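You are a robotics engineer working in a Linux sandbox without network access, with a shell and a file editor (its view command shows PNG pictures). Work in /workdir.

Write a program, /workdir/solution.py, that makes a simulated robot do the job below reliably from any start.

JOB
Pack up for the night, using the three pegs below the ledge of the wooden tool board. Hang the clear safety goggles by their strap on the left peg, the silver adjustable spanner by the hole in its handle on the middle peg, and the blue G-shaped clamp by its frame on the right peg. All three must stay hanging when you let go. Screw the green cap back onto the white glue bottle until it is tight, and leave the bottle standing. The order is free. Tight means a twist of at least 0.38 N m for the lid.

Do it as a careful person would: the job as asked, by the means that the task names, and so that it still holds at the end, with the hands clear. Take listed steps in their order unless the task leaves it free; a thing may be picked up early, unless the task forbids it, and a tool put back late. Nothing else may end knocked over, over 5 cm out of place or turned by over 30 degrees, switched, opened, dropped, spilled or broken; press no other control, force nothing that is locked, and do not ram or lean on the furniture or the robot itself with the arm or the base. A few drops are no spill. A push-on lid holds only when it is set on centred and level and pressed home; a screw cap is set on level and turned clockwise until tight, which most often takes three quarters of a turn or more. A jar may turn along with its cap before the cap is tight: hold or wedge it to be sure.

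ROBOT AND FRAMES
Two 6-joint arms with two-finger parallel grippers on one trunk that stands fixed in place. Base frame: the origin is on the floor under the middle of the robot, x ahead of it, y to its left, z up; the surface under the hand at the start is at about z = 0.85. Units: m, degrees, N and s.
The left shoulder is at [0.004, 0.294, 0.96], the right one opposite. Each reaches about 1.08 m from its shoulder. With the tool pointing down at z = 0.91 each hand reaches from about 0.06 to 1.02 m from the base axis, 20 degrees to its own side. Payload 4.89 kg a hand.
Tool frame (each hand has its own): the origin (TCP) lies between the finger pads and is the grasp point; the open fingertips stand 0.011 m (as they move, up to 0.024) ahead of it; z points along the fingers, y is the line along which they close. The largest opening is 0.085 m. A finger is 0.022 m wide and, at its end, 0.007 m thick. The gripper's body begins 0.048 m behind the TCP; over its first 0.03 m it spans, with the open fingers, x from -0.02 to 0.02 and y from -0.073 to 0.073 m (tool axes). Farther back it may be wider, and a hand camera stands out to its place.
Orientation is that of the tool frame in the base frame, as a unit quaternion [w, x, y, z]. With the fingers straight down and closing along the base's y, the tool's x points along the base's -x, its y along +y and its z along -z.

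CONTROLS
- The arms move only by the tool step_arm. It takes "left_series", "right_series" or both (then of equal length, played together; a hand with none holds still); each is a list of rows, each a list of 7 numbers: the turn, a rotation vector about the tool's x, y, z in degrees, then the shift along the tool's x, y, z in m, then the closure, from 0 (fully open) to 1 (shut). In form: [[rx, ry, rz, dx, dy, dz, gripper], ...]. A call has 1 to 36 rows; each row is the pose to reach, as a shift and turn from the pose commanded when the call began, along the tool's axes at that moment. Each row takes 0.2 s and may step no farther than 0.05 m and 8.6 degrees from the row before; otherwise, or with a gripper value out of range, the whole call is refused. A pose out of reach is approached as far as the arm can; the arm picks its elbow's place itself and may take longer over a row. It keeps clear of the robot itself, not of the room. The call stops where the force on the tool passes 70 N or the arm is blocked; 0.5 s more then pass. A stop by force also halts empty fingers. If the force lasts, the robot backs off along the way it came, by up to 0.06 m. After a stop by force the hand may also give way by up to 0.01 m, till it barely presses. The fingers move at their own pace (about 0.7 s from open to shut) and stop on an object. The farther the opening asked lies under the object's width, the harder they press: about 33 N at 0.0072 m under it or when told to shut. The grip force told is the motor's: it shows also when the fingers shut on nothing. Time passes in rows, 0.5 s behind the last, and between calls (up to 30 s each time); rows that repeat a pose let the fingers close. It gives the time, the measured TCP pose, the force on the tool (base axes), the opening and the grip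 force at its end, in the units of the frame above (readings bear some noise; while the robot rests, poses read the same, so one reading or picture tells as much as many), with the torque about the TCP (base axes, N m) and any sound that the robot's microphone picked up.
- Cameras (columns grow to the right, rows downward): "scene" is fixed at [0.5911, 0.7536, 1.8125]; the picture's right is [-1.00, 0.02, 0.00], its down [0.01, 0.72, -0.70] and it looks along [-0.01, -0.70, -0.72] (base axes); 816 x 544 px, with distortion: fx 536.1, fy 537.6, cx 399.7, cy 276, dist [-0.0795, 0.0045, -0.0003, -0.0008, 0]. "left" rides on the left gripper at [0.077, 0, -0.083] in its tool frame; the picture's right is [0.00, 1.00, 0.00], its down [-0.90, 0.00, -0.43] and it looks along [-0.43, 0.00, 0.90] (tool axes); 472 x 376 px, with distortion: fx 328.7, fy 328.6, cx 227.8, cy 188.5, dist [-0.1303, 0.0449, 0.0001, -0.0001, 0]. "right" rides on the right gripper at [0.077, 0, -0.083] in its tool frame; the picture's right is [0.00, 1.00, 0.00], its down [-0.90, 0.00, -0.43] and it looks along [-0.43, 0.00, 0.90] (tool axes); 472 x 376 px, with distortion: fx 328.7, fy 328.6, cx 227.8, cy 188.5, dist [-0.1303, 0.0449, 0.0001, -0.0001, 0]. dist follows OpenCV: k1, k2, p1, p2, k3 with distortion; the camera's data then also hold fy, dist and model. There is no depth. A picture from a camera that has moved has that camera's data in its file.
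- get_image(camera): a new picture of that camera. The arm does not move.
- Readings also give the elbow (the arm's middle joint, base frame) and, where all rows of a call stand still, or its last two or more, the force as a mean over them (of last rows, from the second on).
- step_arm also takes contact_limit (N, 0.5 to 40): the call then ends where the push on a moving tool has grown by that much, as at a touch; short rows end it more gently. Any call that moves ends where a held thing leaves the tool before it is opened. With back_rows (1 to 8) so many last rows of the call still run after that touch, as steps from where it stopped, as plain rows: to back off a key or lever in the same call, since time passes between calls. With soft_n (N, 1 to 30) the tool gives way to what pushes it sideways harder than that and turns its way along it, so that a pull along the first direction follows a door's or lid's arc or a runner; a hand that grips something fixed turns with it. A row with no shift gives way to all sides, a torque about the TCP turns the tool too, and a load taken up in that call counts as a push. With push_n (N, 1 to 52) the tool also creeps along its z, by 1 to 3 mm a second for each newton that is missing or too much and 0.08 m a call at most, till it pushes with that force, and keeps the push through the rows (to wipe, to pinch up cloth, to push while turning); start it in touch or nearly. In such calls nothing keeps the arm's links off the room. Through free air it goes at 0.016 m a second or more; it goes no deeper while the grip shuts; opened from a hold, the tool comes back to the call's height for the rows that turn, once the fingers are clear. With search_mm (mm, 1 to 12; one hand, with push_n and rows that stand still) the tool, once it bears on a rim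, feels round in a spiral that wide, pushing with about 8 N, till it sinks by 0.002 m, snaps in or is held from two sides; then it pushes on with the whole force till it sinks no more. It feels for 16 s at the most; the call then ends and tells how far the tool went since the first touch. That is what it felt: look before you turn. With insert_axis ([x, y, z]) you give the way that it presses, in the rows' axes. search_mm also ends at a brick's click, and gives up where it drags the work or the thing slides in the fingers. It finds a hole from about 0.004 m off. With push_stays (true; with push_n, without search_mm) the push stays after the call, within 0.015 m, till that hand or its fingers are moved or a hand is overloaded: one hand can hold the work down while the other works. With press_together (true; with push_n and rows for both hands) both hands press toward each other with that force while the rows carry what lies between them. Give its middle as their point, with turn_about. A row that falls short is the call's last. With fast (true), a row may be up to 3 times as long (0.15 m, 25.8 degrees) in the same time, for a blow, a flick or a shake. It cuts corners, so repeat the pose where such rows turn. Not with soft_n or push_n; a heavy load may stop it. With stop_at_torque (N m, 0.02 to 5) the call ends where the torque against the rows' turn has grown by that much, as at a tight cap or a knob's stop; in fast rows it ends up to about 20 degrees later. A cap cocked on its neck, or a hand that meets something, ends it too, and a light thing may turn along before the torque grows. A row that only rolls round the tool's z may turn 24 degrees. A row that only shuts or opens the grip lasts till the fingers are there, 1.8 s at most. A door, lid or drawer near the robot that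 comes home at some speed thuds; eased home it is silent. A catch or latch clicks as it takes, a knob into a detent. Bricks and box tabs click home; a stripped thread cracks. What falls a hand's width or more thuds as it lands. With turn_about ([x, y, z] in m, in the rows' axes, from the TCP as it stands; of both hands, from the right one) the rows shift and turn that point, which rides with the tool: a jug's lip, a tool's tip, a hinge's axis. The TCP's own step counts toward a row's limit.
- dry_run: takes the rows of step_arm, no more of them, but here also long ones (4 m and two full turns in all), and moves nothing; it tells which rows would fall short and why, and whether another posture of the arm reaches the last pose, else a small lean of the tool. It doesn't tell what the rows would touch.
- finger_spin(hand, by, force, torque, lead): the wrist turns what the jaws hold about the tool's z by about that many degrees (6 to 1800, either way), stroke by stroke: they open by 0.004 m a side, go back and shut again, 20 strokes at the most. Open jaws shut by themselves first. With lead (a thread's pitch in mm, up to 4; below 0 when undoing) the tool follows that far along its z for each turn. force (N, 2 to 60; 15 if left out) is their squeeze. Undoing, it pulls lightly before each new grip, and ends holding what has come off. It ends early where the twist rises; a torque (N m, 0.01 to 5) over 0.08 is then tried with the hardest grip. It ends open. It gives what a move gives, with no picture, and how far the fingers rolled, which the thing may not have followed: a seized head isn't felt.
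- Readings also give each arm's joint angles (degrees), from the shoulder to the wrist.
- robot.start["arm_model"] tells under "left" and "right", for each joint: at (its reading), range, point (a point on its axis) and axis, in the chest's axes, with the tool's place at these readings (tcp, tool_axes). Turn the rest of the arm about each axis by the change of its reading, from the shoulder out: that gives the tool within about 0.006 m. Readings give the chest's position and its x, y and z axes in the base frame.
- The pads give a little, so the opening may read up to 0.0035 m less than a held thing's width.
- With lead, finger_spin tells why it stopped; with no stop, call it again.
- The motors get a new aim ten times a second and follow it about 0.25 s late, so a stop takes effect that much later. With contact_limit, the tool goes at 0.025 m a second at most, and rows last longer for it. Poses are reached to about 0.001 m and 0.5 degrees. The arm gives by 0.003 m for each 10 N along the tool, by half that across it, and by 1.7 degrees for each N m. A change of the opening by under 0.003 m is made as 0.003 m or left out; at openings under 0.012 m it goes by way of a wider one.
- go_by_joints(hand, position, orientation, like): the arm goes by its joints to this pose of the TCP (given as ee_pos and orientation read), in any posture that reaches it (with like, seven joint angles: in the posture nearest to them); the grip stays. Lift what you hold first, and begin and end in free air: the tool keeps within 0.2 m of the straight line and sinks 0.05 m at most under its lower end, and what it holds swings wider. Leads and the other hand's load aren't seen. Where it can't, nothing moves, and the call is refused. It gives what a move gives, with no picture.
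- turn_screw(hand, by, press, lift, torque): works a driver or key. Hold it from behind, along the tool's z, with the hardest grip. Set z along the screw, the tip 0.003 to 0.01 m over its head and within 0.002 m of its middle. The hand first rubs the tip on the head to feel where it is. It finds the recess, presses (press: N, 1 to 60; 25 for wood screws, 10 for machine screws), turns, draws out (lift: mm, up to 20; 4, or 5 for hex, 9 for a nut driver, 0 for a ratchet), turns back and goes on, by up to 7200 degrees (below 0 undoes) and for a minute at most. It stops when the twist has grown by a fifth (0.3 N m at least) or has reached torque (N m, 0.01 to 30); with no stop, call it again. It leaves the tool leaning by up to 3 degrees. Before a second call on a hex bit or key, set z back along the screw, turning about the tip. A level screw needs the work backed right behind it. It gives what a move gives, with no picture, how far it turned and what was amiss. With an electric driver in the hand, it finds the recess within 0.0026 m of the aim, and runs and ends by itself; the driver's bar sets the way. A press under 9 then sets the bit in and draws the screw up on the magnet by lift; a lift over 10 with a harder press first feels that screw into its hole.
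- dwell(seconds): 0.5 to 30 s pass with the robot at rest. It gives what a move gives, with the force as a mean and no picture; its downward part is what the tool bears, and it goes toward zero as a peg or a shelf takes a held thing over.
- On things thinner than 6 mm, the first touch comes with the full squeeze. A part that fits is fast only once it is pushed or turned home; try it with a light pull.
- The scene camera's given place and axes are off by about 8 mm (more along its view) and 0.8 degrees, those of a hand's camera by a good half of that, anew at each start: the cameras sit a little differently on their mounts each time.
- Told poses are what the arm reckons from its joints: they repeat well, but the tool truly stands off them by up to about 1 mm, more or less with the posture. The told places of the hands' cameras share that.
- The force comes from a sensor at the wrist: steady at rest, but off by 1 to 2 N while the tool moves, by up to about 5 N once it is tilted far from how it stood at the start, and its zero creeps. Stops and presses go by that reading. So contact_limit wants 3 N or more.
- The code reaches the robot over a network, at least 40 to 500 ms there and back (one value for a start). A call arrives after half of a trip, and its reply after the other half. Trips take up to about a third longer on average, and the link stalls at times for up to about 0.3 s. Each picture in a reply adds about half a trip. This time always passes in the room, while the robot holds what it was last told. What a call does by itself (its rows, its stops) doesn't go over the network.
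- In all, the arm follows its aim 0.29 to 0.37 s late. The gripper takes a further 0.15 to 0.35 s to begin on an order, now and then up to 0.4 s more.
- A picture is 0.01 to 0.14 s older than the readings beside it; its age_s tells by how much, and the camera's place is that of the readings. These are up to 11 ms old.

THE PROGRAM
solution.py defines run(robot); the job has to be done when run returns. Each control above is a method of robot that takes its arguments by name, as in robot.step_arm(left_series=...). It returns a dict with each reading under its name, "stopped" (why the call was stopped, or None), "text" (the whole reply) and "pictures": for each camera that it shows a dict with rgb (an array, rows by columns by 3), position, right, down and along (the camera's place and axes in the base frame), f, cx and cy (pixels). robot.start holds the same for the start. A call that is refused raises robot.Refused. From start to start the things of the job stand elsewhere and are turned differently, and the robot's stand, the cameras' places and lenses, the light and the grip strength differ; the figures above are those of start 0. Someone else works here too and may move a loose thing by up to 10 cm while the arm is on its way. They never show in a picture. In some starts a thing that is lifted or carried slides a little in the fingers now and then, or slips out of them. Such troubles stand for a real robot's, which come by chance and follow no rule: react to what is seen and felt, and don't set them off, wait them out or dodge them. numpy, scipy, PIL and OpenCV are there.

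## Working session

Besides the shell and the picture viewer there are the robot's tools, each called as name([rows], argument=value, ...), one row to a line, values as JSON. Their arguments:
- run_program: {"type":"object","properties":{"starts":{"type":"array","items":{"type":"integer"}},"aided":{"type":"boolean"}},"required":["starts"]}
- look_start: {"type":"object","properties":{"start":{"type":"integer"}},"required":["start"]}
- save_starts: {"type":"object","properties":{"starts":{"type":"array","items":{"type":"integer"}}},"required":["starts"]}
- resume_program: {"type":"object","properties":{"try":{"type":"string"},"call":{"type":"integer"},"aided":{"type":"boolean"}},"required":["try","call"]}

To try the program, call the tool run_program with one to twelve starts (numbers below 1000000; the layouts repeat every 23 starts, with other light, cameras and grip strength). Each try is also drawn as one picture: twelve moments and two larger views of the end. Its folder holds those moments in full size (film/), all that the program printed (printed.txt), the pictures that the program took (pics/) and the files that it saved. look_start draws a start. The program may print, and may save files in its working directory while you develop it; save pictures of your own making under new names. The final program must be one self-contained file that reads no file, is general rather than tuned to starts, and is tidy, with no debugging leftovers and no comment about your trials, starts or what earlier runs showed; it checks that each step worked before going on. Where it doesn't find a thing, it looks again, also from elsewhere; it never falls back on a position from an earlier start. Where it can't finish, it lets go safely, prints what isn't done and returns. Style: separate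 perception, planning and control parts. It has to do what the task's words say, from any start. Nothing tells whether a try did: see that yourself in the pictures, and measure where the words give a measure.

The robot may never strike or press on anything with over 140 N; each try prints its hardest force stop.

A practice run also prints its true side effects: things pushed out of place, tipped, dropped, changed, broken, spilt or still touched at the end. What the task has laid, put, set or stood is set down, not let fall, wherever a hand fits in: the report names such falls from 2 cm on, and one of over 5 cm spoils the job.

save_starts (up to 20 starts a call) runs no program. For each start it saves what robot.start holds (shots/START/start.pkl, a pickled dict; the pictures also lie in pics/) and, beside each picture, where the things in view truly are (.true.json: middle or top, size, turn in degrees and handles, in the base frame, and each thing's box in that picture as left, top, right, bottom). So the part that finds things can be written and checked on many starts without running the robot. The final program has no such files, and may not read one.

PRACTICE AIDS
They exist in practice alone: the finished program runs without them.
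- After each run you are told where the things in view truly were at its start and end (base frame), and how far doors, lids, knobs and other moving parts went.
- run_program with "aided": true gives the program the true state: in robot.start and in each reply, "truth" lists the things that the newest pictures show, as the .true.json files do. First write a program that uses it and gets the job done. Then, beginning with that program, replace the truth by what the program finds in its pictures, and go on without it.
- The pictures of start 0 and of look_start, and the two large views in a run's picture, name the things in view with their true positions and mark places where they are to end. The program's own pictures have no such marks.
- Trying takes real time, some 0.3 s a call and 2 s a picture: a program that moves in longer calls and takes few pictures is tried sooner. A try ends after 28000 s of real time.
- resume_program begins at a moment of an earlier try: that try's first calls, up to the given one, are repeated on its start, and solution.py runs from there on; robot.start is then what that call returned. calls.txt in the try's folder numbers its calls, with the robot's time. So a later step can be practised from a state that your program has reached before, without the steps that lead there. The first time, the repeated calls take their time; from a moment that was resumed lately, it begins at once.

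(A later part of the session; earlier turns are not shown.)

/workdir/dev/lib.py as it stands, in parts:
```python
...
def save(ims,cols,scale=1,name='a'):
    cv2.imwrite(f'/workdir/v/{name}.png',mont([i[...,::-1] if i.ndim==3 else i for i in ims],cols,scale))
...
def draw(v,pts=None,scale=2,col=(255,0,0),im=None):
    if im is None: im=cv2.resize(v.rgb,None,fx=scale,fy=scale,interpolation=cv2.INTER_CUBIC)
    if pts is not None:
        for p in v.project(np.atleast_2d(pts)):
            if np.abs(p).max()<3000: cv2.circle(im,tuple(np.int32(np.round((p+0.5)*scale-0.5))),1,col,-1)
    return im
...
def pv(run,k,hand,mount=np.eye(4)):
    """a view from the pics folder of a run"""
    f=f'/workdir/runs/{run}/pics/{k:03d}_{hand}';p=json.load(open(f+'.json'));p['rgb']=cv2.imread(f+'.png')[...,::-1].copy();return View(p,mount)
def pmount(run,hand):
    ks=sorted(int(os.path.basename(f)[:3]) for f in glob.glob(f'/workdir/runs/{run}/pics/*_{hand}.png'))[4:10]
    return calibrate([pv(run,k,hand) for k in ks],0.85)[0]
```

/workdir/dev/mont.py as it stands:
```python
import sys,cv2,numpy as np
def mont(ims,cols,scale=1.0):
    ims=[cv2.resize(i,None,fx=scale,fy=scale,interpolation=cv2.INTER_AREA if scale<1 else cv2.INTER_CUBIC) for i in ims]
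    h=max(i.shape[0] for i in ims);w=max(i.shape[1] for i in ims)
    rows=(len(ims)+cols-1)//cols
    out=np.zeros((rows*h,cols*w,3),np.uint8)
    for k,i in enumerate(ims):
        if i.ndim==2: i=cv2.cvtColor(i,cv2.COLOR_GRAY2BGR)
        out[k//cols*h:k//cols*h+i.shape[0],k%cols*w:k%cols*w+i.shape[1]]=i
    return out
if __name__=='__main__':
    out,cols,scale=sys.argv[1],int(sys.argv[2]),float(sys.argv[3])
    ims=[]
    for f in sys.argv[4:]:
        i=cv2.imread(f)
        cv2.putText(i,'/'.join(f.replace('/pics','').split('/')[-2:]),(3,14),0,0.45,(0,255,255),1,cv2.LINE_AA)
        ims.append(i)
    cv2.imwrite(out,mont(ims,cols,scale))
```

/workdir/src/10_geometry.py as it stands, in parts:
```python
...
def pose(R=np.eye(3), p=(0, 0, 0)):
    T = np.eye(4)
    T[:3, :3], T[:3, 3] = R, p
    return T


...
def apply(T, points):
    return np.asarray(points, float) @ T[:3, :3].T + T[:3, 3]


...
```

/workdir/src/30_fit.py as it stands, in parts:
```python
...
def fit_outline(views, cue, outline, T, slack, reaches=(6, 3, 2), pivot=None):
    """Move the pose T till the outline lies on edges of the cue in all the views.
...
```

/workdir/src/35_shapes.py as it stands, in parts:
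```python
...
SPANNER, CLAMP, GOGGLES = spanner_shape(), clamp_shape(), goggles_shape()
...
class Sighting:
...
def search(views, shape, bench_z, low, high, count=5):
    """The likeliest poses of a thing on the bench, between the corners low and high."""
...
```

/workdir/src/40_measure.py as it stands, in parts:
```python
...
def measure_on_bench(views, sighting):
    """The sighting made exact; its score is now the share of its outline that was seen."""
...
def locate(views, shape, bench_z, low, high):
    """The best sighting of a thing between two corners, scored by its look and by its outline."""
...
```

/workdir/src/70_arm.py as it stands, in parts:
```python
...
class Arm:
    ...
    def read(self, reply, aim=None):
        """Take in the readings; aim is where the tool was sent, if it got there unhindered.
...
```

View /workdir/v/a.png

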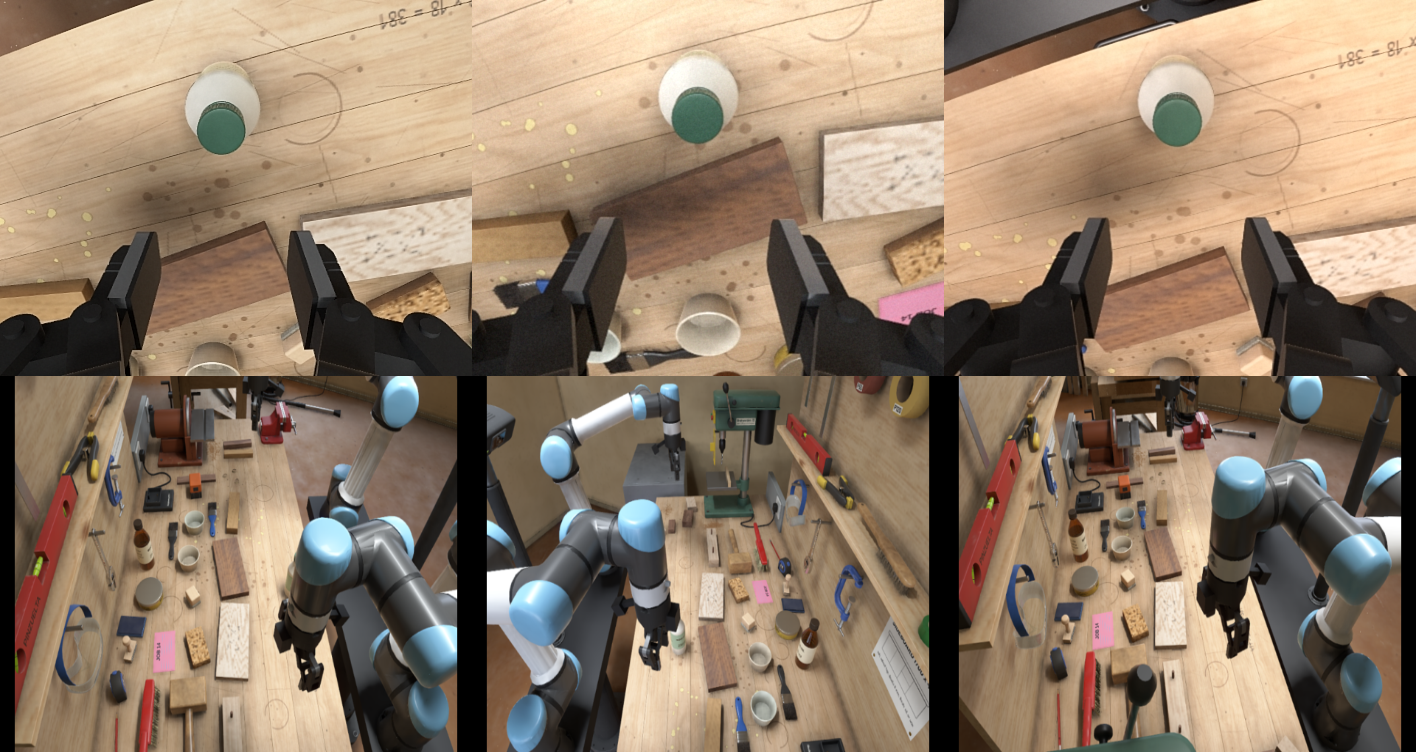

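```bash
cd /workdir; python - <<'E'
exec(open('dev/lib.py').read())
ims=[cv2.imread(f'runs/038_start1324/pics/{k:03d}_left.png')[...,::-1].copy() for k in (61,74,77,79,83,85,87,96,100,113,125,186)]
save(ims,4,0.85)
E
cat src/60_planning.py
```

```text
# ======================================================================================
# Planning: the room, and ways through it
# ======================================================================================

TRAVEL_HEIGHT = 0.27            # of the TCP over the bench: above all that stands on it
CARRY_HEIGHT = 0.34
BENCH_EDGE = 0.72               # how far before the pegs the bench ends


@dataclass
class Room:
    """What is known of the surroundings."""

    bench_z: float
    pegs: list
    things: dict = field(default_factory=dict)          # the sightings of what is on the bench
    barred: list = field(default_factory=list)          # grasps that something was in the way of

    # The bench is cluttered towards the board: (distance before the pegs, height kept over it).
    CLUTTER = [(9.0, 0.0), (0.43, 0.03), (0.33, 0.075), (0.06, 9.0)]

    def before_pegs(self, points):
        peg = self.pegs[1]
        return (points - peg[:3, 3]) @ unit(peg[:3, 2] * [1, 1, 0])

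    def clearance(self, balls):
        """How far the balls keep off the bench, its clutter and the board."""
        ahead, height = self.before_pegs(balls[:, :3]), balls[:, 2] - self.bench_z
        return min((np.hypot(np.maximum(ahead - front, 0), np.maximum(height - top, 0))
                    - balls[:, 3]).min() for front, top in self.CLUTTER)

    def balls(self, but=()):
        return np.concatenate([np.zeros((0, 4))] + [sighting.balls for name, sighting
                                                    in self.things.items() if name not in but])

    def over(self, T, height):
        return shifted(T, (self.bench_z + height - T[2, 3]) * Z)


def clearance(kinematics, path, carried, obstacles, room=None):
    """How far an arm keeps off the obstacles, itself and (if given) the room along a path."""
    least = np.inf
    for q in path:
        upper, lower, tool = kinematics.balls(q, carried)
        moving = np.r_[lower, tool]
        least = min(least, apart(np.r_[upper, moving], obstacles), apart(tool, upper),
                    room.clearance(moving) if room else np.inf)
    return least


def joint_path(stops):
    """Joint angles in small steps from each stop to the next."""
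    path = [stops[0]]
    for a, b in zip(stops, stops[1:]):
        path.extend(np.linspace(a, b, int(np.abs(b - a).max() / 1.5) + 2)[1:])
    return path


def plan_route(kinematics, start, goal, carried, obstacles, room):
    """Joint angles that lead clear of everything from start to goal."""
    def raised(q, by):
        higher = kinematics.solve(shifted(kinematics.forward(q), by * Z), q)
        return higher if kinematics.allows(higher) else q

    def free(path):
        return clearance(kinematics, path, carried, obstacles, room)

    wanted = min(0.04, 0.8 * free([start, goal]))
    detours = [[], [raised(goal, 0.1)], [raised(start, 0.1)],
               [raised(start, 0.1), raised(goal, 0.1)], [raised(start, 0.2), raised(goal, 0.2)],
               [raised(start, 0.1), np.r_[PARK[:5], (start[5] + goal[5]) / 2], raised(goal, 0.1)]]
    paths = [joint_path([start, *detour, goal]) for detour in detours]
    margins = []
    for path in paths:
        margins.append(free(path[::2]))
        if margins[-1] >= wanted > 0:
            return path
    if max(margins) < 0.004:
        raise Setback("there is no free way for the arm")
    return paths[np.argmax(margins)]


def camera_pose(target, distance, along, up):
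    """The tool's pose that has its camera look along a direction at the target."""
    along = unit(along)
    return frame(along, np.cross(along, up), target - distance * along) @ inverse(CAMERA_ON_TOOL)


def looking_down(point, height, yaw):
    """The upright tool's pose that shows the point from that height, well above the fingers."""
    camera = CAMERA_ON_TOOL[:3, 3]
    return frame(-Z, heading(yaw),
                 point + (height + camera[2]) * Z + (0.27 * height - camera[0]) * heading(yaw))


def survey_poses(side, bench_z):
    """Where a hand (side: 1 left, -1 right) looks first: at the board, and at its half bench.

    The views of the bench go round it, which is what tells how the camera sits on its mount.
    """
    board = []
    for x, y, z in ((0.55, 0.2, 1.25), (0.58, 0.02, 1.2), (0.66, 0.14, 1.28)):
        along = np.array([1.0 - x, 0, 1.22 - z])
        board.append(camera_pose(np.array([1.0, side * y, 1.22]), 1.0 - x, along, -Z))
    bench = []
    for x, y, yaw, tilt in ((0.42, 0.2, 290, 30), (0.42, 0.12, 250, 0), (0.46, 0.2, 180, 42),
                            (0.42, 0.3, 170, 5), (0.42, 0.25, 90, 20), (0.42, 0.2, 20, 5)):
        up = heading(side * yaw)
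        along = -Z - np.tan(np.radians(tilt)) * up
        bench.append(camera_pose(np.array([x, side * y - 0.07, bench_z]), 0.445, along, up))
    return board, bench


# ======================================================================================
# Planning: grasps, and poses at the pegs
# ======================================================================================

@dataclass
class Handling:
    """How a thing is gripped and hung."""

    opening: float              # of the fingers round it
    widths: tuple               # least and most that they read when they hold it
    peg: int = 0
    depth: float = 0.0          # how far it goes onto the peg
    entry: tuple = (0, 0, 0)    # the middle of its opening, where the peg goes through
    pitch: float = 0.0          # how it leans from square to the peg when it hangs
    roll: float = 0.0           # and how it is turned round the peg
    ground_gap: float = 0.0     # between the bench and the fingertips that grip it


HANDLING = {
    "goggles": Handling(0.034, (0.002, 0.009), 0, 0.034, (-0.022, 0, 0), pitch=-7),
    "spanner": Handling(0.04, (0.015, 0.026), 1, 0.03),
    "clamp": Handling(0.046, (0.018, 0.027), 2, 0.038, (-0.02, -0.006, 0), pitch=-3, roll=-4),
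    "cap": Handling(0.05, (0.026, 0.033), ground_gap=0.0013),
    "bottle": Handling(OPEN, (0.053, 0.063)),
}


def grasps(shape, mount):
    """The upright tool's poses in a thing's frame, best first, with the fingertips on the bench."""
    def on_bench(x_axis, point):
        height = fingertips(HANDLING[shape.name].opening) - shape.height
        return frame(-Z, x_axis, [*point[:2], height])

    if shape.name == "spanner":
        # The camera is to look almost straight through the hole.
        return [on_bench(X, [0.006 - (CAMERA_ON_TOOL @ mount)[0, 3], 0])]
    if shape.name == "clamp":
        y = -0.0275 if shape.flipped else 0.0275
        return [on_bench(way, [x, y]) for way in (X, -X) for x in (-0.06, -0.07, -0.048, -0.038)]
    if shape.name == "goggles":
        spots = [(angle, *strap_point(angle)) for angle in (43, -43, 55, -55, 33, -33)]
        return [on_bench(np.sign(angle) * np.cross(outward, Z), point)
                for angle, point, outward in spots]
    return [on_bench(heading(yaw), [0, 0]) for yaw in range(0, 360, 15)]


def plan_pick(kinematics, mount, sighting, room):
    """The best clearance from the other things, and the grasp that has it. None if out of reach.

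    The grasp is given twice: as the hand comes, and as it is once the pads have squared the thing.
    """
    shape, best = sighting.shape, None
    carried, obstacles = hand_balls(HANDLING[shape.name].opening), room.balls(but=[shape.name])
    spare = (HANDLING[shape.name].opening - HANDLING[shape.name].widths[1]) / 2
    for askew, aside in ((0, 0), (8, 0), (-8, 0), (0, spare), (0, -spare)):
        for rank, grasp in enumerate(grasps(shape, mount)):
            coming = grasp @ pose(rot(Z, askew), aside * Y)
            T = sighting.T @ coming
            if any(is_near(T, barred, 0.004, 12) for barred in room.barred):
                continue
            stops = [room.over(T, CARRY_HEIGHT), T]
            path = kinematics.follow(stops + [T @ QUARTER_TURN] if shape.round else stops)
            if path is None or clearance(kinematics, path[-1:], carried, []) < 0:
                continue
            margin = clearance(kinematics, path, carried, obstacles)
            worth = min(margin, 0.03) - (0.0002 if shape.round else 0.002) * rank
            if best is None or worth > best[0]:
                best = worth, margin, coming, grasp
        if best:
            return best[1:]
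    return None


def plan_put_down(shape, source, room):
    """Where to set a thing down: at its source, unless that is on the very edge of the bench."""
    if room.before_pegs(Sighting(shape, source).middle) < BENCH_EDGE - 0.02:
        return source
    return max((shifted(source, 0.12 * heading(yaw)) for yaw in (0, 25, -25)),
               key=lambda T: min(apart(placed(T, shape.balls), room.balls()), 0.04))


PICK_MARGIN = 0.008
QUARTER_TURN = pose(rot(Z, 90))
STAND_OFF = 0.15


def plan_hang(kinematics, peg, shape, grasp, wrist=None):
    """The pose in which to hang a thing: as it hangs by itself, or as near as the arm can.

    Given the wrist's present angle, poses that need a long turn of it count for less.
    """
    how, best = HANDLING[shape.name], (np.inf, None)
    options = itertools.product((0, 5, -5, 8, -8, 12, -12, 17, -17, 24, -24),
                                (0, 3, -3, 6, -6), (0, -3, -6))
    for askew, roll, yaw, pitch in sorted((abs(roll) + 3 * np.hypot(yaw, pitch), roll, yaw, pitch)
                                          for roll, yaw, pitch in options):
        if askew >= best[0]:
            break
        turn = rot(X, yaw) @ rot(Y, how.pitch + pitch) @ rot(Z, natural_roll(shape) + roll)
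        hung = peg @ pose(turn, [0, 0, -how.depth])
        near = shifted(hung, (how.depth + 0.03) * peg[:3, 2])
        stops = [hung, hung @ pose(p=-entry_point(shape)), shifted(near, 0.03 * peg[:3, 1]),
                 shifted(near, -0.03 * peg[:3, 1]), before_peg(peg, shape, hung)]
        path = kinematics.follow([T @ grasp for T in stops], 0.1)
        if path:
            cost = askew + (0 if wrist is None else 0.04 * abs(path[0][5] - wrist))
            best = min(best, (cost, hung), key=lambda option: option[0])
    return best[1]


def before_peg(peg, shape, hung):
    """Where a thing is carried to first: clear of the board, and not in line with its peg."""
    return shifted(hung, peg[:3, :3] @ [0, 0.02, HANDLING[shape.name].depth + STAND_OFF])


def natural_roll(shape):
    return HANDLING[shape.name].roll * (-1 if shape.flipped else 1)


def entry_point(shape):
    return np.array(HANDLING[shape.name].entry) * [1, -1 if shape.flipped else 1, 1]


def plan_bottle_hold(kinematics, places, obstacles, room):
    """A hold from the side, camera underneath, that works with the bottle at each of the places.

    Returns the tool's poses at the first place: before the bottle, and round it.
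    """
    best = None
    for yaw in range(0, 360, 10):
        z = heading(yaw) - np.tan(np.radians(25)) * Z
        holds = [frame(z, -Z, place + 0.088 * Z - 0.004 * unit(z)) for place in places]
        before = shifted(holds[0], -0.085 * heading(yaw))
        path = kinematics.follow([before, *holds, shifted(holds[-1], -0.085 * heading(yaw))], 0.05)
        if path is None:
            continue
        margin = clearance(kinematics, path, hand_balls(OPEN), obstacles, room)
        wrist = kinematics.chain(path[0])[1][3:5].mean(0)
        # Best is a wrist that keeps high over the bench, on the side away from the other arm.
        worth = (min(margin, 0.015) + 0.1 * min(wrist[2] - room.bench_z, 0.2)
                 - 0.015 * (path[0][4] > 90) - 4e-5 * abs(path[0][2] - 90))
        if margin > 0.003 and (best is None or worth > best[0]):
            best = worth, before, holds[0]
    if best is None:
        raise Setback("there is no room to take hold of the bottle")
    return best[1:]


def plan_bottle_place(room, blocked):
    """The nearest free place for the bottle that is out of the way of the balls in blocked."""
    bottle, others = room.things["bottle"], room.balls(but=["bottle"])
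    best = None
    for distance, yaw in itertools.product((0.02, 0.03, 0.045, 0.07, 0.1), range(0, 360, 15)):
        place = bottle.T[:3, 3] + distance * heading(yaw)
        way = np.linspace(bottle.T[:3, 3], place, 5)[2:]
        balls = [placed(pose(p=point), BOTTLE.balls) for point in way]
        margin = min(apart(balls[-1], blocked) - PICK_MARGIN, *(apart(b, others) for b in balls))
        worth = min(margin, 0.015) - 0.1 * distance - (distance > 0.05) * 0.008
        if margin > 0.004 and 0.48 < room.before_pegs(place) < 0.675:
            if best is None or worth > best[0]:
                best = worth, place
    if best is None:
        raise Setback("there is no free place to set the bottle aside")
    return best[1]
```

View /workdir/v/a.png

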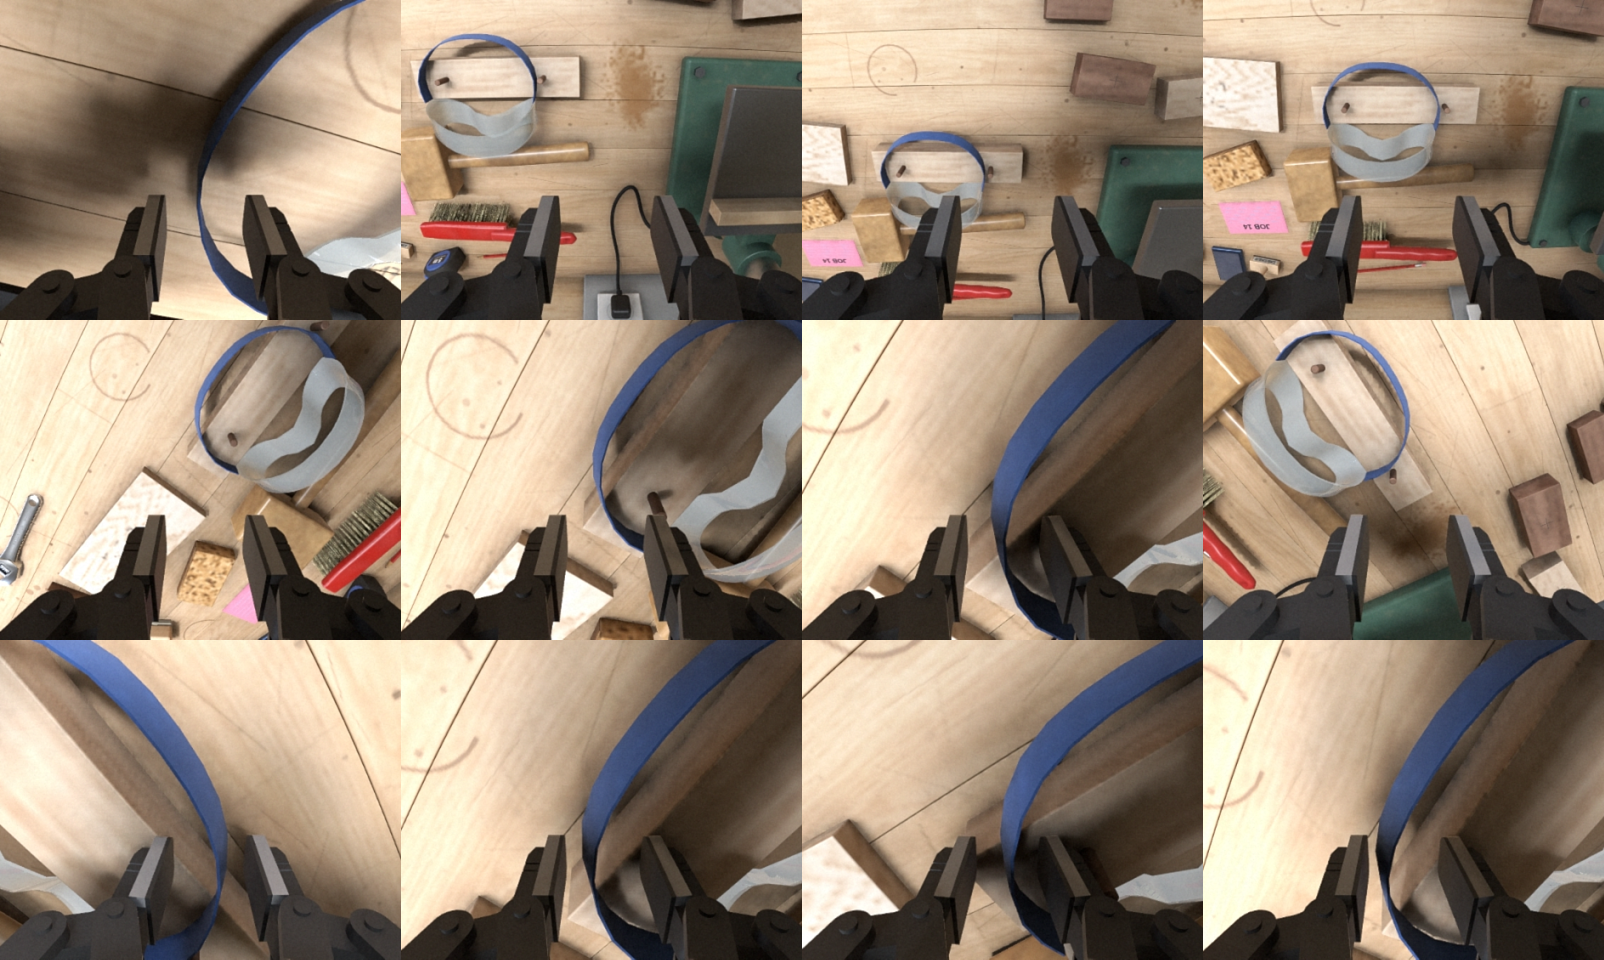

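```bash
cd /workdir; cat src/40_measure.py; cat src/30_fit.py
```

```text
# ======================================================================================
# Perception: measuring things that have been found
# ======================================================================================

def measure_on_bench(views, sighting):
    """The sighting made exact; its score is now the share of its outline that was seen."""
    shape = sighting.shape
    pivot = pose(p=sighting.middle)
    T, share = fit_outline(views, shape.cue, shape.outline, sighting.T,
                           [0.006, 0.006, 0, 0, 0, 0 if shape.round else 6], (12, 6, 3, 3), pivot)
    return Sighting(shape, T, share)


def locate(views, shape, bench_z, low, high):
    """The best sighting of a thing between two corners, scored by its look and by its outline."""
    sightings = []
    for rough in search(views, shape, bench_z, low, high):
        exact = measure_on_bench(views, rough)
        sightings.append(replace(exact, score=rough.score + exact.score / 2))
    return max(sightings, key=lambda sighting: sighting.score)


def strap_share(view, T):
    """The share of the held goggles' strap that shows as a band no wider than it should at T."""
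    strap = GOGGLES.outline
    across = 0.006 * strap.outward - 0.012 * Z
    middle, *sides = (view.sample(view.image(coolness), apply(T, strap.points + side * across))
                      for side in (0, 1, -1))
    shown = view.shows(apply(T, strap.points))
    return (shown & (middle > np.max(sides, 0) + 0.12)).sum() / max(shown.sum(), 15)


def measure_in_hand(view, shape, grasp):
    """The tool's pose in the frame of the thing it holds, and the share of the outline seen.

    Between the pads a thing can slide along them, and swing about the line that they close along.
    """
    if shape.name == "spanner":
        # Its polished edges mirror whatever is round them; the hole is what can be trusted.
        outline, slack, reaches = HOLE, [0.004, 0.001, 0, 0, 3, 0], (6, 3, 2)
    else:
        outline, slack, reaches = shape.outline, [0.004, 0.001, 0.002, 0.5, 3, 1], (20, 10, 5, 3, 3)
    pads = view.tool @ pose(p=[0, 0, 0.018])
    slips = itertools.product(np.arange(-0.028, 0.0121, 0.004), (0, -12, 12, -24, 24))
    best = (grasp, 0)
    for slide, swing in sorted(slips, key=lambda slip: abs(slip[0]) + 0.001 * abs(slip[1])):
        slip = pads @ pose(rot(Y, swing), slide * X) @ inverse(pads)
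        guess = slip @ view.tool @ inverse(grasp)
        T, share = fit_outline([view], shape.cue, outline, guess, slack, reaches, pads)
        if outline.ridge:
            share = min(share, strap_share(view, T))
        if share > best[1] and gap_between(T, guess)[1] < 12:
            best = inverse(T) @ view.tool, share
        if best[1] > 0.85:
            break
    return best


def spanner_unmoved(before, after, grasp, depth):
    """Whether the held spanner looks the same in two views: a swing changes what it mirrors.

    What a peg hides that stands out of the hole by depth is left out.
    """
    ring = [arc((0, 0), radius, -110, 110) for radius in np.arange(0.009, 0.015, 0.0005)]
    handle = 0.001 * np.array(list(itertools.product(range(-50, -12), range(-8, 9))))
    points = apply(inverse(grasp), level(np.concatenate([*ring, handle])))
    peg = apply(after.tool @ inverse(grasp), np.outer(np.linspace(0, depth + 0.002, 12), Z))
    hidden = (cdist(after.project(apply(after.tool, points)), after.project(peg))
              < (PEG_RADIUS + 0.001) * after.K[0, 0] / after.depth(peg)).any(1)
    looks = [view.sample(view.image(lightness), apply(view.tool, points[~hidden]))
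             for view in (before, after)]
    return np.corrcoef(looks)[0, 1] > 0.72


def measure_peg(views, peg):
    """A peg's pose from close by."""
    pixels = []
    for view in views:
        expected = view.project(peg[:3, 3])
        radius = PEG_RADIUS * view.K[0, 0] / view.depth(peg[:3, 3])
        dots = [d for d in grey_dots(view, radius) if np.linalg.norm(d - expected) < 2 * radius]
        pixels.append(dots[0] if dots else expected)
    start = pose(peg[:3, :3], triangulate(views, pixels)[0])
    T, share = fit_outline(views, coolness, PEG_TIP, start, [0.003] * 3 + [0] * 3, (6, 3, 2))
    if share < 0.5:
        raise Setback("the peg's tip is not to be seen")
    return T


def measure_hanging(view, shape, T):
    """Where a thing hangs, or swings, that was let go at T; and the share of its outline seen."""
    fits = [fit_outline([view], shape.cue, shape.outline, T @ pose(rot(Z, swing)),
                        [0.002, 0.003, 0.006, 6, 6, 6], (16, 8, 4, 3, 3))
            for swing in (0, 8, -8, 16, -16)]
    return max(fits, key=lambda fit: fit[1])


# ======================================================================================
# Perception: colour cues and outline fitting
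# ======================================================================================

def log_colours(view, blur=0.7):
    return np.log(cv2.GaussianBlur(view.rgb.astype(np.float32), (0, 0), blur) + 10)


def coolness(view, blur=0.7):
    """Blue against red: below 0 on wood, near 0 on bare metal, far above 0 on blue paint."""
    colours = log_colours(view, blur)
    return colours[..., 2] - colours[..., 0]


def blueness(view):
    colours = log_colours(view)
    return np.clip(colours[..., 2] - colours[..., :2].max(-1) + 0.2, 0, 0.5) * 2


def greenness(view):
    colours = log_colours(view)
    return np.clip(colours[..., 1] - np.maximum(colours[..., 0], colours[..., 2] - 0.1) + 0.1,
                   0, 0.4) * 2.5


def lightness(view):
    return log_colours(view).mean(-1)


def darkness(view):
    return -lightness(view)


def strap_cue(view):
    """Bands that are both bluer than what lies round them and darker in red."""
    def stands_out(image):
        return cv2.morphologyEx(image, cv2.MORPH_TOPHAT, np.ones((61, 61), np.uint8))

    both = np.minimum(stands_out(coolness(view)), stands_out(-log_colours(view)[..., 0]))
    return np.clip(both - 0.15, 0, 0.3) / 0.3


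def contrast(view):
    """Two channels in which a metal's edge shows, be it by lightness or by colour."""
    return np.dstack([lightness(view), 3 * coolness(view)])


@dataclass
class Outline:
    """Points on a thing's edge in its own frame, and the way out of the thing at each."""

    points: np.ndarray
    outward: np.ndarray
    ridge: bool = False         # the points run along the middle of a band instead

    @classmethod
    def along(cls, corners, spacing, z=0.0):
        """The outline along a polyline that has the thing to its left."""
        corners = np.asarray(corners, float)
        run = np.r_[0, np.cumsum(np.linalg.norm(np.diff(corners, axis=0), axis=1))]
        at = np.arange(spacing / 2, run[-1], spacing)
        points = np.stack([np.interp(at, run, c) for c in corners.T], -1)
        way = np.diff(corners, axis=0)[np.searchsorted(run, at) - 1]
        way /= np.linalg.norm(way, axis=1, keepdims=True)
        return cls(np.c_[points, np.full(len(at), z)], np.c_[way[:, 1], -way[:, 0], 0 * at])

    @classmethod
    def disc(cls, radius, count=36, centre=(0, 0, 0)):
        return cls(circle(radius, count, centre), circle(1, count))

    def __add__(self, other):
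        return Outline(np.r_[self.points, other.points], np.r_[self.outward, other.outward])

    def inverted(self):
        return Outline(self.points, -self.outward)


def edge_strength(image, pixels, normals, offsets, ridge):
    """How strong an edge, or a ridge, lies across each normal at each offset (pixels) along it.

    In an image of one channel only a fall is an edge; in one of several, any change.
    """
    def at(shift):
        grid = pixels[:, None] + normals[:, None] * (offsets + shift)[:, None]
        return cv2.remap(image, grid.astype(np.float32), None, cv2.INTER_LINEAR,
                         borderMode=cv2.BORDER_REPLICATE)

    if ridge:
        shifts = np.arange(-24, 24.1, 1.0)
        return sum(at(shift) * np.exp(-(shift / 10) ** 2) for shift in shifts) / 5
    fall = at(-1.0) - at(1.0)
    return np.linalg.norm(fall, axis=-1) if image.ndim == 3 else np.maximum(fall, 0)


def seen_outline(view, outline, T):
    """The pixels of an outline at pose T and its normals there."""
    pixels = view.project(apply(T, outline.points))
    along = view.project(apply(T, outline.points + 1e-4 * np.cross(Z, outline.outward))) - pixels
    out = view.project(apply(T, outline.points + 1e-4 * outline.outward)) - pixels
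    normals = along[:, ::-1] * [1, -1]
    normals *= np.sign((normals * out).sum(1))[:, None]
    return pixels, normals / np.maximum(np.linalg.norm(normals, axis=1, keepdims=True), 1e-12)


def tempered(misses, scale):
    """Misses for a least squares fit in which those far above the scale hardly count."""
    return np.sign(misses) * scale * np.sqrt(np.log1p((misses / scale) ** 2))


def outline_share(views, images, outline, T):
    """The share of the visible outline that lies on an edge which stands out from those near it."""
    offsets = np.array([-7, -5.5, -4, -1, -0.5, 0, 0.5, 1, 4, 5.5, 7]) * (4 if outline.ridge else 1)
    found = visible = 0
    for view, image in zip(views, images):
        strength = edge_strength(image, *seen_outline(view, outline, T), offsets, outline.ridge)
        beside = np.minimum(strength[:, :3].mean(1), strength[:, -3:].mean(1))
        shown = view.shows(apply(T, outline.points))
        found += (shown & (strength[:, 3:-3].max(1) > 0.06 + 2 * beside)).sum()
        visible += shown.sum()
    return found / max(visible, 15)


def fit_outline(views, cue, outline, T, slack, reaches=(6, 3, 2), pivot=None):
    """Move the pose T till the outline lies on edges of the cue in all the views.

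    slack holds how far T is likely to be off, along (m) and about (degrees) the axes of the
    pivot, or its own. Returns the pose and the share of the visible outline that found an edge.
    """
    images = [view.image(cue) for view in views]
    slack = np.r_[slack[:3], np.radians(slack[3:])]
    pivot = T if pivot is None else pivot

    def moved(v):
        return pivot @ small_pose(v * slack) @ inverse(pivot) @ T

    def misses(v):
        points = apply(moved(v), outline.points)
        return np.concatenate([((view.project(points) - pixels) * normals).sum(1)
                               for view, (pixels, normals) in zip(views, targets)])

    v = np.zeros(6)
    for reach in reaches:
        offsets = np.arange(-reach, reach + 0.01, 0.25)
        targets, visible, peaks = [], [], []
        for view, image in zip(views, images):
            pixels, normals = seen_outline(view, outline, moved(v))
            strength = edge_strength(image, pixels, normals, offsets, outline.ridge)
            best = (strength * np.exp(-0.3 * (offsets / reach) ** 2)).argmax(1)
            targets.append((pixels + normals * offsets[best, None], normals))
            visible.extend(view.shows(apply(moved(v), outline.points)))
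            peaks.extend(strength[np.arange(len(best)), best])
        weights = np.clip(np.array(peaks) / 0.08 - 0.5, 0, 1) * visible
        scale = max(reach / 3, 0.7)
        v = optimize.least_squares(lambda v: np.r_[tempered(weights * misses(v), scale), v], v,
                                   max_nfev=15).x
    return moved(v), outline_share(views, images, outline, moved(v))
```

```bash
cd /workdir; cat src/70_arm.py; cat src/35_shapes.py
```

```text
# ======================================================================================
# Control: one arm
# ======================================================================================

@dataclass
class Load:
    """A thing in the fingers."""

    shape: Shape
    grasp: np.ndarray           # the tool's pose in the thing's frame
    source: np.ndarray          # the thing's pose where it was taken from


class Arm:
    """Moves one arm and its fingers, and reads its sensors."""

    def __init__(self, robot, hand):
        self.robot, self.hand = robot, hand
        self.kinematics = Kinematics(robot.start, hand)
        self.mount = np.eye(4)
        self.bias = np.zeros(3)     # from the told pose to the one that the pictures are placed by
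        self.opening = OPEN
        self.load = None
        self.read(robot.start)

    def read(self, reply, aim=None):
        """Take in the readings; aim is where the tool was sent, if it got there unhindered.

        The joints stop a little off their aim, each time differently, and rows count from the
        aim. So over short moves the tool's pose T is kept as a running mean of the readings.
        """
        w, *xyz = reply[f"{self.hand}_orientation"]
        self.sensed = pose(Rotation.from_quat([*xyz, w]).as_matrix(),
                           reply[f"{self.hand}_ee_pos"] + self.bias)
        short = aim is not None and is_near(self.T, aim, 0.15, 20)
        if short and is_near(aim, self.sensed, 0.0015, 0.5):
            self.readings = min(self.readings + 1, 4)
            self.T = between(aim, self.sensed, 1 / self.readings)
        else:
            self.readings, self.T = 1, self.sensed
        self.q = np.array(reply[f"{self.hand}_joint angles"])[Kinematics.MOVING]
        self.moment = np.array(reply[f"{self.hand}_moment"])
        self.gap = reply[f"{self.hand}_finger_gap"]

    def look(self):
        view = View(self.robot.get_image(camera=self.hand)["pictures"][self.hand], self.mount)
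        change = view.tool[:3, 3] - self.sensed[:3, 3]
        self.bias, self.T, self.sensed = self.bias + change, shifted(self.T, change), view.tool
        self.robot.keep(view, self)  # DEV
        return view

    def wait(self, seconds):
        self.read(self.robot.dwell(seconds=seconds))

    def carried(self):
        """The room that the hand and its load take, in the tool's frame."""
        balls = hand_balls(self.gap)
        return np.r_[balls, placed(inverse(self.load.grasp), self.load.shape.balls)] \
            if self.load else balls

    def balls(self):
        return np.concatenate(self.kinematics.balls(self.q, self.carried()))

    def has_lost_load(self):
        return self.load is not None and self.gap < self.opening + 0.0012

    def play(self, poses, **options):
        """Take the tool through the poses, one to a row. Returns why it stopped early, or None."""
        while poses:
            rows = []
            for T in poses[:36]:
                step = inverse(self.T) @ T
                turn = np.degrees(rotvec(step[:3, :3]))
                if np.linalg.norm(turn) > 165:
                    break
                rows.append([*turn.tolist(), *step[:3, 3].tolist(), float(1 - self.opening / OPEN)])
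            aim, poses = poses[len(rows) - 1], poses[len(rows):]
            reply = self.robot.step_arm(**{f"{self.hand}_series": rows}, **options)
            self.read(reply, None if reply["stopped"] or "push_n" in options else aim)
            if self.has_lost_load():
                raise Slip(f"the {self.load.shape.name} slipped out of the fingers")
            if reply["stopped"]:
                if not options:
                    raise Setback(f"the {self.hand} arm was {reply['stopped']}")
                return reply["stopped"]
        return None

    def move(self, *stops, step=0.03):
        """Go in straight lines through the stops."""
        ends = [self.T, *stops]
        self.play([T for A, B in zip(ends, stops) for T in straight(A, B, step, 7.5)])

    def feel(self, goal, force=4.0, step=0.001):
        """Go slowly towards the goal; tells whether something was touched on the way."""
        return self.play(straight(self.T, goal, step, 2), contact_limit=force) is not None

    def follow(self, path):
        """Go along joint angles that lie close together."""
        poses, rows = [self.kinematics.forward(q) for q in path], [self.T]
        for here, further in zip(poses, poses[1:]):
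            if len(straight(rows[-1], further, 0.04, 7.5)) > 1:
                rows.append(here)
        rows.append(poses[-1])
        self.play([T for A, B in zip(rows, rows[1:]) for T in straight(A, B, 0.045, 8)])
        if np.abs(self.q - path[-1]).max() > 15:
            raise Setback(f"the {self.hand} arm did not get where it was sent")

    def grip(self, opening):
        self.opening = float(np.clip(opening, 0, OPEN))
        self.play([self.T])

    def take(self, load, opening=0.0):
        self.grip(opening)
        least, most = HANDLING[load.shape.name].widths
        if not least < self.gap < most:
            raise Setback(f"the fingers missed the {load.shape.name}")
        self.load = load

    def release(self, opening):
        """Ease the fingers off the load, then open them wide."""
        self.load = None
        self.grip(self.gap + 0.008)
        self.grip(opening)


# ======================================================================================
# Perception: what the things look like
#
# A thing that is to hang has its origin where the peg's axis will pass. Its x axis points
# up when it hangs, and its z axis up when it lies. Cap and bottle have theirs underneath.
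# ======================================================================================

@dataclass
class Patch:
    """A flat piece of a thing, at height z, that stands out from a rim round it in a cue."""

    cue: object
    corners: np.ndarray
    z: float = 0.0
    rim: float = 0.009
    weight: float = 1.0


@dataclass
class Shape:
    name: str
    height: float               # of its origin over the bench when it rests there
    patches: list               # to find it by
    outline: Outline            # to measure it by, in this cue:
    cue: object
    balls: np.ndarray           # the room it takes: rows of x, y, z, radius
    round: bool = False
    two_faced: bool = False     # it looks different when it lies on its other face
    flipped: bool = False

    def mirrored(self):
        flip = np.array([1, -1, 1, 1])
        outline = replace(self.outline, points=self.outline.points * flip[:3],
                          outward=self.outline.outward * flip[:3])
        return replace(self, outline=outline, balls=self.balls * flip, flipped=True,
                       patches=[replace(p, corners=p.corners * flip[:2]) for p in self.patches])


def beads(points, radius, spacing=0.7):
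    """Balls along a polyline; the radius may differ from point to point."""
    rows = np.c_[np.asarray(points, float), np.broadcast_to(radius, len(points))]
    run = np.r_[0, np.cumsum(np.linalg.norm(np.diff(rows[:, :3], axis=0), axis=1))]
    at = np.linspace(0, run[-1], int(run[-1] / (spacing * rows[:, 3].mean())) + 2)
    return np.stack([np.interp(at, run, column) for column in rows.T], -1)


def placed(T, balls):
    return np.c_[apply(T, balls[:, :3]), balls[:, 3]]


def level(points, z=0.0):
    return np.c_[points, np.broadcast_to(z, len(points))]


HOLE = Outline.disc(0.00575, centre=(0, 0, 0.004))
HANDLE = np.r_[[(-0.128, -0.012), (-0.093, -0.009)], arc((0, 0), (0.0125, 0.0114), -90, 90),
               [(-0.093, 0.009), (-0.128, 0.012)]]


def spanner_shape():
    head = [(-0.138, 0.015), (-0.155, 0.022), (-0.168, 0.029), (-0.183, 0.026), (-0.194, 0.014),
            (-0.169, 0.005), (-0.170, -0.007), (-0.198, 0.002), (-0.197, -0.005),
            (-0.183, -0.020), (-0.163, -0.027), (-0.136, -0.022), (-0.130, -0.012)]
    body = np.r_[HANDLE, head]
    outline = Outline.along(body, 0.003) + HOLE.inverted()
    balls = np.r_[beads([(0, 0, 0), (-0.13, 0, 0)], 0.012),
                  beads(level(arc((-0.165, 0), 0.019, 0, 360)), 0.012)]
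    return Shape("spanner", 0.005, [Patch(coolness, body)], outline, contrast, balls,
                 two_faced=True)


def clamp_shape():
    def side(radius):
        return np.r_[[(radius - 0.0105, -0.031)], arc((-0.0105, 0.0005), radius, 0, 90),
                     arc((-0.0805, 0.0005), radius, 90, 180), [(-0.0805 - radius, -0.031)]]

    outline = Outline.along(side(0.038), 0.004) + Outline.along(side(0.016)[::-1], 0.004)
    balls = np.r_[beads(level(side(0.027)), 0.013),
                  beads([(-0.045, -0.0325, 0), (-0.165, -0.0325, 0)], 0.008),
                  beads([(-0.165, -0.06, 0), (-0.165, 0.003, 0)], 0.006)]
    screw = np.array([(-0.128, -0.0285), (-0.161, -0.0285), (-0.161, 0), (-0.168, 0),
                      (-0.168, -0.058), (-0.161, -0.058), (-0.161, -0.0365), (-0.128, -0.0365)])
    patches = [Patch(blueness, np.r_[side(0.038), side(0.016)[::-1]]),
               Patch(coolness, screw, rim=0.006, weight=0.3)]
    return Shape("clamp", 0.01, patches, outline, blueness, balls, two_faced=True)


def strap_point(angle):
    """The middle of the goggles' strap and its way out of the loop, 0 degrees at the back."""
    c, s = np.cos(np.radians(angle)), np.sin(np.radians(angle))
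    point = np.array([0.066 * c - 0.058, 0.081 * s, 0.024 * (1 - c)])
    return point, unit([0.081 * c, 0.066 * s, 0])


def goggles_shape():
    middle, outward = map(np.array, zip(*[strap_point(a) for a in range(-100, 101, 4)]))
    strap = np.r_[middle + 0.003 * outward, (middle - 0.003 * outward)[::-1]][:, :2]
    lens = np.r_[arc((-0.075, 0), (0.075, 0.074), 100, 260),
                 arc((-0.082, 0), (0.024, 0.066), 260, 100)]
    balls = np.r_[beads(middle, 0.011),
                  *[beads(level(arc((-0.075, 0), (0.055, 0.064), 100, 260), z), 0.022)
                    for z in (0.01, 0.045)]]
    return Shape("goggles", 0.01, [Patch(blueness, strap, 0.008), Patch(coolness, lens, 0.055)],
                 Outline(middle, outward, ridge=True), strap_cue, balls)


def disc_corners(radius):
    return circle(radius)[:, :2]


SPANNER, CLAMP, GOGGLES = spanner_shape(), clamp_shape(), goggles_shape()
CAP_RADIUS, CAP_HEIGHT, NECK_HEIGHT, CLOSED_HEIGHT = 0.015, 0.016, 0.168, 0.172
CAP = Shape("cap", 0.0, [Patch(greenness, disc_corners(CAP_RADIUS), 0.014)],
            Outline.disc(0.0143, centre=(0, 0, CAP_HEIGHT)), greenness,
            np.array([[0, 0, 0.008, 0.017]]), round=True)
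BOTTLE = Shape("bottle", 0.0,
               [Patch(darkness, disc_corners(0.0105), NECK_HEIGHT, 0.004),
                Patch(greenness, disc_corners(0.03), 0.05, 0.02),
                Patch(greenness, disc_corners(0.03), 0.09, 0.02)],
               Outline.disc(0.01075, centre=(0, 0, NECK_HEIGHT)), darkness,
               np.r_[beads([(0, 0, 0.01), (0, 0, 0.112)], 0.031, 0.4),
                     beads([(0, 0, 0.13), (0, 0, 0.158)], (0.022, 0.016), 0.4)], round=True)


# ======================================================================================
# Perception: finding things
# ======================================================================================

CELL = 0.003


@dataclass
class Sighting:
    shape: Shape
    T: np.ndarray
    score: float = 0.0

    @property
    def balls(self):
        return placed(self.T, self.shape.balls)

    @property
    def middle(self):
        return self.balls[:, :3].mean(0)

    def is_like(self, other):
        return self.shape.flipped == other.shape.flipped and is_near(self.T, other.T, 0.05, 40)


def top_view(views, cue, grid, z):
    """A cue on a level plane: its mean over the views that show each cell."""
    points = np.dstack([grid, np.full(grid.shape[:2], z)])
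    total, count = np.zeros((2, *grid.shape[:2]), np.float32)
    for view in views:
        seen = view.shows(points)
        total += seen * view.sample(view.image(cue), points)
        count += seen
    mean = total / np.maximum(count, 1)
    return np.where(count > 0, mean, np.median(mean[count > 0]) if count.any() else 0)


def patch_scores(image, patch, angle):
    """For each cell: how well the image correlates with the patch, put there at that angle."""
    corners = patch.corners @ rot(Z, angle)[:2, :2].T / CELL
    rim = round(patch.rim / CELL)
    half = int(np.abs(corners).max()) + rim + 2
    fine = np.zeros((4 * (2 * half + 1),) * 2, np.uint8)
    cv2.fillPoly(fine, [np.int32(np.round((corners + half + 0.5) * 4 - 0.5))], 255)
    inside = cv2.resize(fine, (2 * half + 1,) * 2, interpolation=cv2.INTER_AREA) / np.float32(255)
    support = cv2.dilate(inside, cv2.getStructuringElement(cv2.MORPH_ELLIPSE, (2 * rim + 1,) * 2))
    support /= support.sum()
    template = inside - (inside * support).sum()
    template /= np.sqrt((template ** 2 * support).sum())
    mean, square, match = (cv2.filter2D(i, -1, k) for i, k in
                           ((image, support), (image ** 2, support), (image, template * support)))
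    return match / np.sqrt(np.maximum(square - mean ** 2, 0) + 0.05 ** 2)


def search(views, shape, bench_z, low, high, count=5):
    """The likeliest poses of a thing on the bench, between the corners low and high."""
    grid = np.dstack(np.meshgrid(*(np.arange(a - 0.15, b + 0.15, CELL) for a, b in zip(low, high))))
    allowed = ((grid >= low) & (grid <= high)).all(-1)
    z = bench_z + shape.height
    images = [top_view(views, p.cue, grid, z + p.z).astype(np.float32) for p in shape.patches]
    found = []
    for face in [shape, shape.mirrored()] if shape.two_faced else [shape]:
        for angle in [0] if shape.round else range(0, 360, 5):
            scores = allowed * np.average([patch_scores(image, patch, angle)
                                           for image, patch in zip(images, face.patches)],
                                          0, [patch.weight for patch in face.patches])
            for _ in range(2):
                spot = grid[np.unravel_index(scores.argmax(), scores.shape)]
                found.append(Sighting(face, pose(rot(Z, angle), [*spot, z]), scores.max()))
                scores[np.abs(grid - spot).max(-1) < 0.05] = 0
    distinct = []
    for sighting in sorted(found, key=lambda sighting: -sighting.score):
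        if not any(sighting.is_like(other) for other in distinct):
            distinct.append(sighting)
        if len(distinct) == count:
            break
    return distinct
```

```bash
cd /workdir; cat > dev/t_prop.py <<'E'
exec(open('/workdir/dev/lib.py').read())
run='038_start1324'
m=pmount(run,'left')
views=[pv(run,k,'left',m) for k in (74,77,79)]
s=locate(views,GOGGLES,0.85,(0.4,0.1),(0.85,0.55))
print('bench',s.score,s.T[:3,3],measure_on_bench(views,s).score)
for lift in (0,0.02,0.04):
    for rough in search(views,GOGGLES,0.85+lift,(0.4,0.1),(0.85,0.55),2):
        T,share=fit_outline(views,GOGGLES.cue,GOGGLES.outline,rough.T,[0.008,0.008,0.015,8,8,6],(12,6,3,3),pose(p=rough.middle))
        print(lift,round(rough.score,2),round(share,2),T[:3,3],T[:3,2],Sighting(GOGGLES,T).middle)
        if rough.score>0.4: best=T
save([draw(v,apply(best,GOGGLES.outline.points),2) for v in views],3,0.55)
E
python dev/t_prop.py; cat dev/recorder.py; cat dev/summ.py
```

```text
bench 0.9781688153743744 [0.5715 0.3077 0.86  ] 1.0
0 0.48 1.0 [0.5669 0.3126 0.894 ] [0.3594 0.0291 0.9327] [0.6264 0.3096 0.8897]
0 0.34 1.0 [0.5682 0.32   0.8922] [ 0.2759 -0.0311  0.9607] [0.6273 0.311  0.893 ]
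0.02 0.65 1.0 [0.5669 0.3139 0.8951] [0.3406 0.0151 0.9401] [0.6265 0.3102 0.892 ]
0.02 0.44 0.99 [0.5684 0.3231 0.892 ] [ 0.2436 -0.0386  0.9691] [0.6271 0.3119 0.8947]
0.04 0.6 1.0 [0.5677 0.3156 0.8959] [ 0.3281 -0.0003  0.9446] [0.6273 0.3107 0.8935]
0.04 0.4 0.85 [0.6423 0.2343 0.8914] [-0.0064  0.1533  0.9882] [0.6416 0.2935 0.8997]


import pickle, time
np.set_printoptions(precision=4, suppress=True, linewidth=250)
class Recorder:
    NAMES = ("safety goggles", "adjustable spanner", "g clamp", "glue bottle", "lid")
    def __init__(s, robot):
        s.r = robot; s.start = robot.start; s.Refused = robot.Refused; s.n = 0; s.k = 0; s.t = 0; s.f = open("log.txt", "w"); s.known = {}; s.poses = []; s.t0 = time.time()
        s.see(robot.start)
    def see(s, r):
        s.t = r.get("time_s", s.t)
        for o in r.get("truth") or []:
            if o["name"] in s.NAMES and not (o["name"] == "lid" and o["centre"][0] > 0.85 and o["centre"][2] > 1.0):
                v = np.r_[np.array(o["centre"]) * 1000, o["yaw"], o["tilt"]]
                if o["name"] not in s.known or np.abs(v - s.known[o["name"]]).max() > 2.5:
                    s.known[o["name"]] = v; s.note("   truth", o["name"], v)
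    def __getattr__(s, name):
        def call(**kw):
            r = getattr(s.r, name)(**kw); s.n += 1; s.see(r); s.last = r
            if name == "get_image": s.pic = r
            if r.get("stopped") and "changed by as much" not in r["stopped"]: s.note("   stopped", r["stopped"][:150])
            for k in r:
                if "sound" in k or "heard" in k: s.note("   sound", r[k])
            return r
        return call
    def keep(s, view, arm):
        s.k += 1
        p = dict(s.pic["pictures"][arm.hand]); p["png"] = cv2.imencode(".png", p.pop("rgb"))[1]
        pickle.dump(dict(picture=p, mount=arm.mount, hand=arm.hand, truth=s.pic.get("truth"), gap=arm.gap), open(f"v{s.k:03d}.pkl", "wb"))
    def note(s, *a, T=None, loud=False):
        line = f"c{s.n} t{s.t:.0f} v{s.k} " + " ".join(f"{x:.4f}" if isinstance(x, float) else str(x).replace("array", "").replace("\n", "") for x in a)
        if T is not None:
            line += f" @{T[:3, 3]} {np.degrees(np.arctan2(T[1, 0], T[0, 0])):.1f}"
            s.poses.append((s.k, a[0], a[1], T)); pickle.dump(s.poses, open("poses.pkl", "wb"))
        print(line, file=s.f, flush=True)
        if loud: print(line[:150])
import sys,glob,re,numpy as np
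def nums(s): return [float(x) for x in re.findall(r'-?\d+\.?\d*(?:e-?\d+)?',s)]
for d in sorted(glob.glob(f'/workdir/runs/{sys.argv[1]}*')):
    out=[];st={};tw=[];tu=0
    for l in open(d+'/log.txt'):
        w=l.split();k=w[3];rest=' '.join(w[4:]);n=nums(rest)
        if k=='still':
            if n[0]<0.7: out.append(f'[{w[2]} still {w[4][:2]} {n[0]:.2f}]')
        elif k=='inhand':
            if n[0]<0.85 or max(map(abs,n[1:4]))>0.003 or max(map(abs,n[4:7]))>3: out.append(f'[{w[2]} inh {w[4][:2]} {n[0]:.2f} {n[1]*1e3:.0f},{n[2]*1e3:.0f},{n[3]*1e3:.0f} r{n[5]:.0f},{n[6]:.0f}]')
        elif k=='took': out.append(f'{w[4][:2]}{n[0]*1e3:.1f}')
        elif k=='went': out.append(f'went{n[0]*1e3:.0f}/{n[1]*1e3:.1f}')
        elif k=='graze': out.append('gz')
        elif k=='lowered': out.append(f'low({n[0]*1e3:.0f},{n[1]*1e3:.0f},{n[2]*1e3:.0f})')
        elif k=='hanging': out.append(f'H{n[0]:.2f}/{n[3]*1e3:.0f} |')
        elif k=='seat': out.append(f'seat{n[2]*1e3:.0f}')
        elif k=='searched': out.append(f'srch({n[0]*1e3:.0f},{n[1]*1e3:.0f},{n[2]*1e3:.0f})')
        elif k=='turned': tu=n[0]
        elif k=='twist': tw.append(n[0])
        elif k=='aside': out.append(f'aside{np.hypot(n[0],n[1])*1e3:.0f}')
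        elif k in('SETBACK','sound'): out.append(f'<<{w[0]} {w[2]} {rest[:50]}>>')
    print(d.split('_')[-1],' '.join(out),f'turn{tu:.0f}',f'tw{len(tw)}:{max(tw+[0]):.2f}')
```

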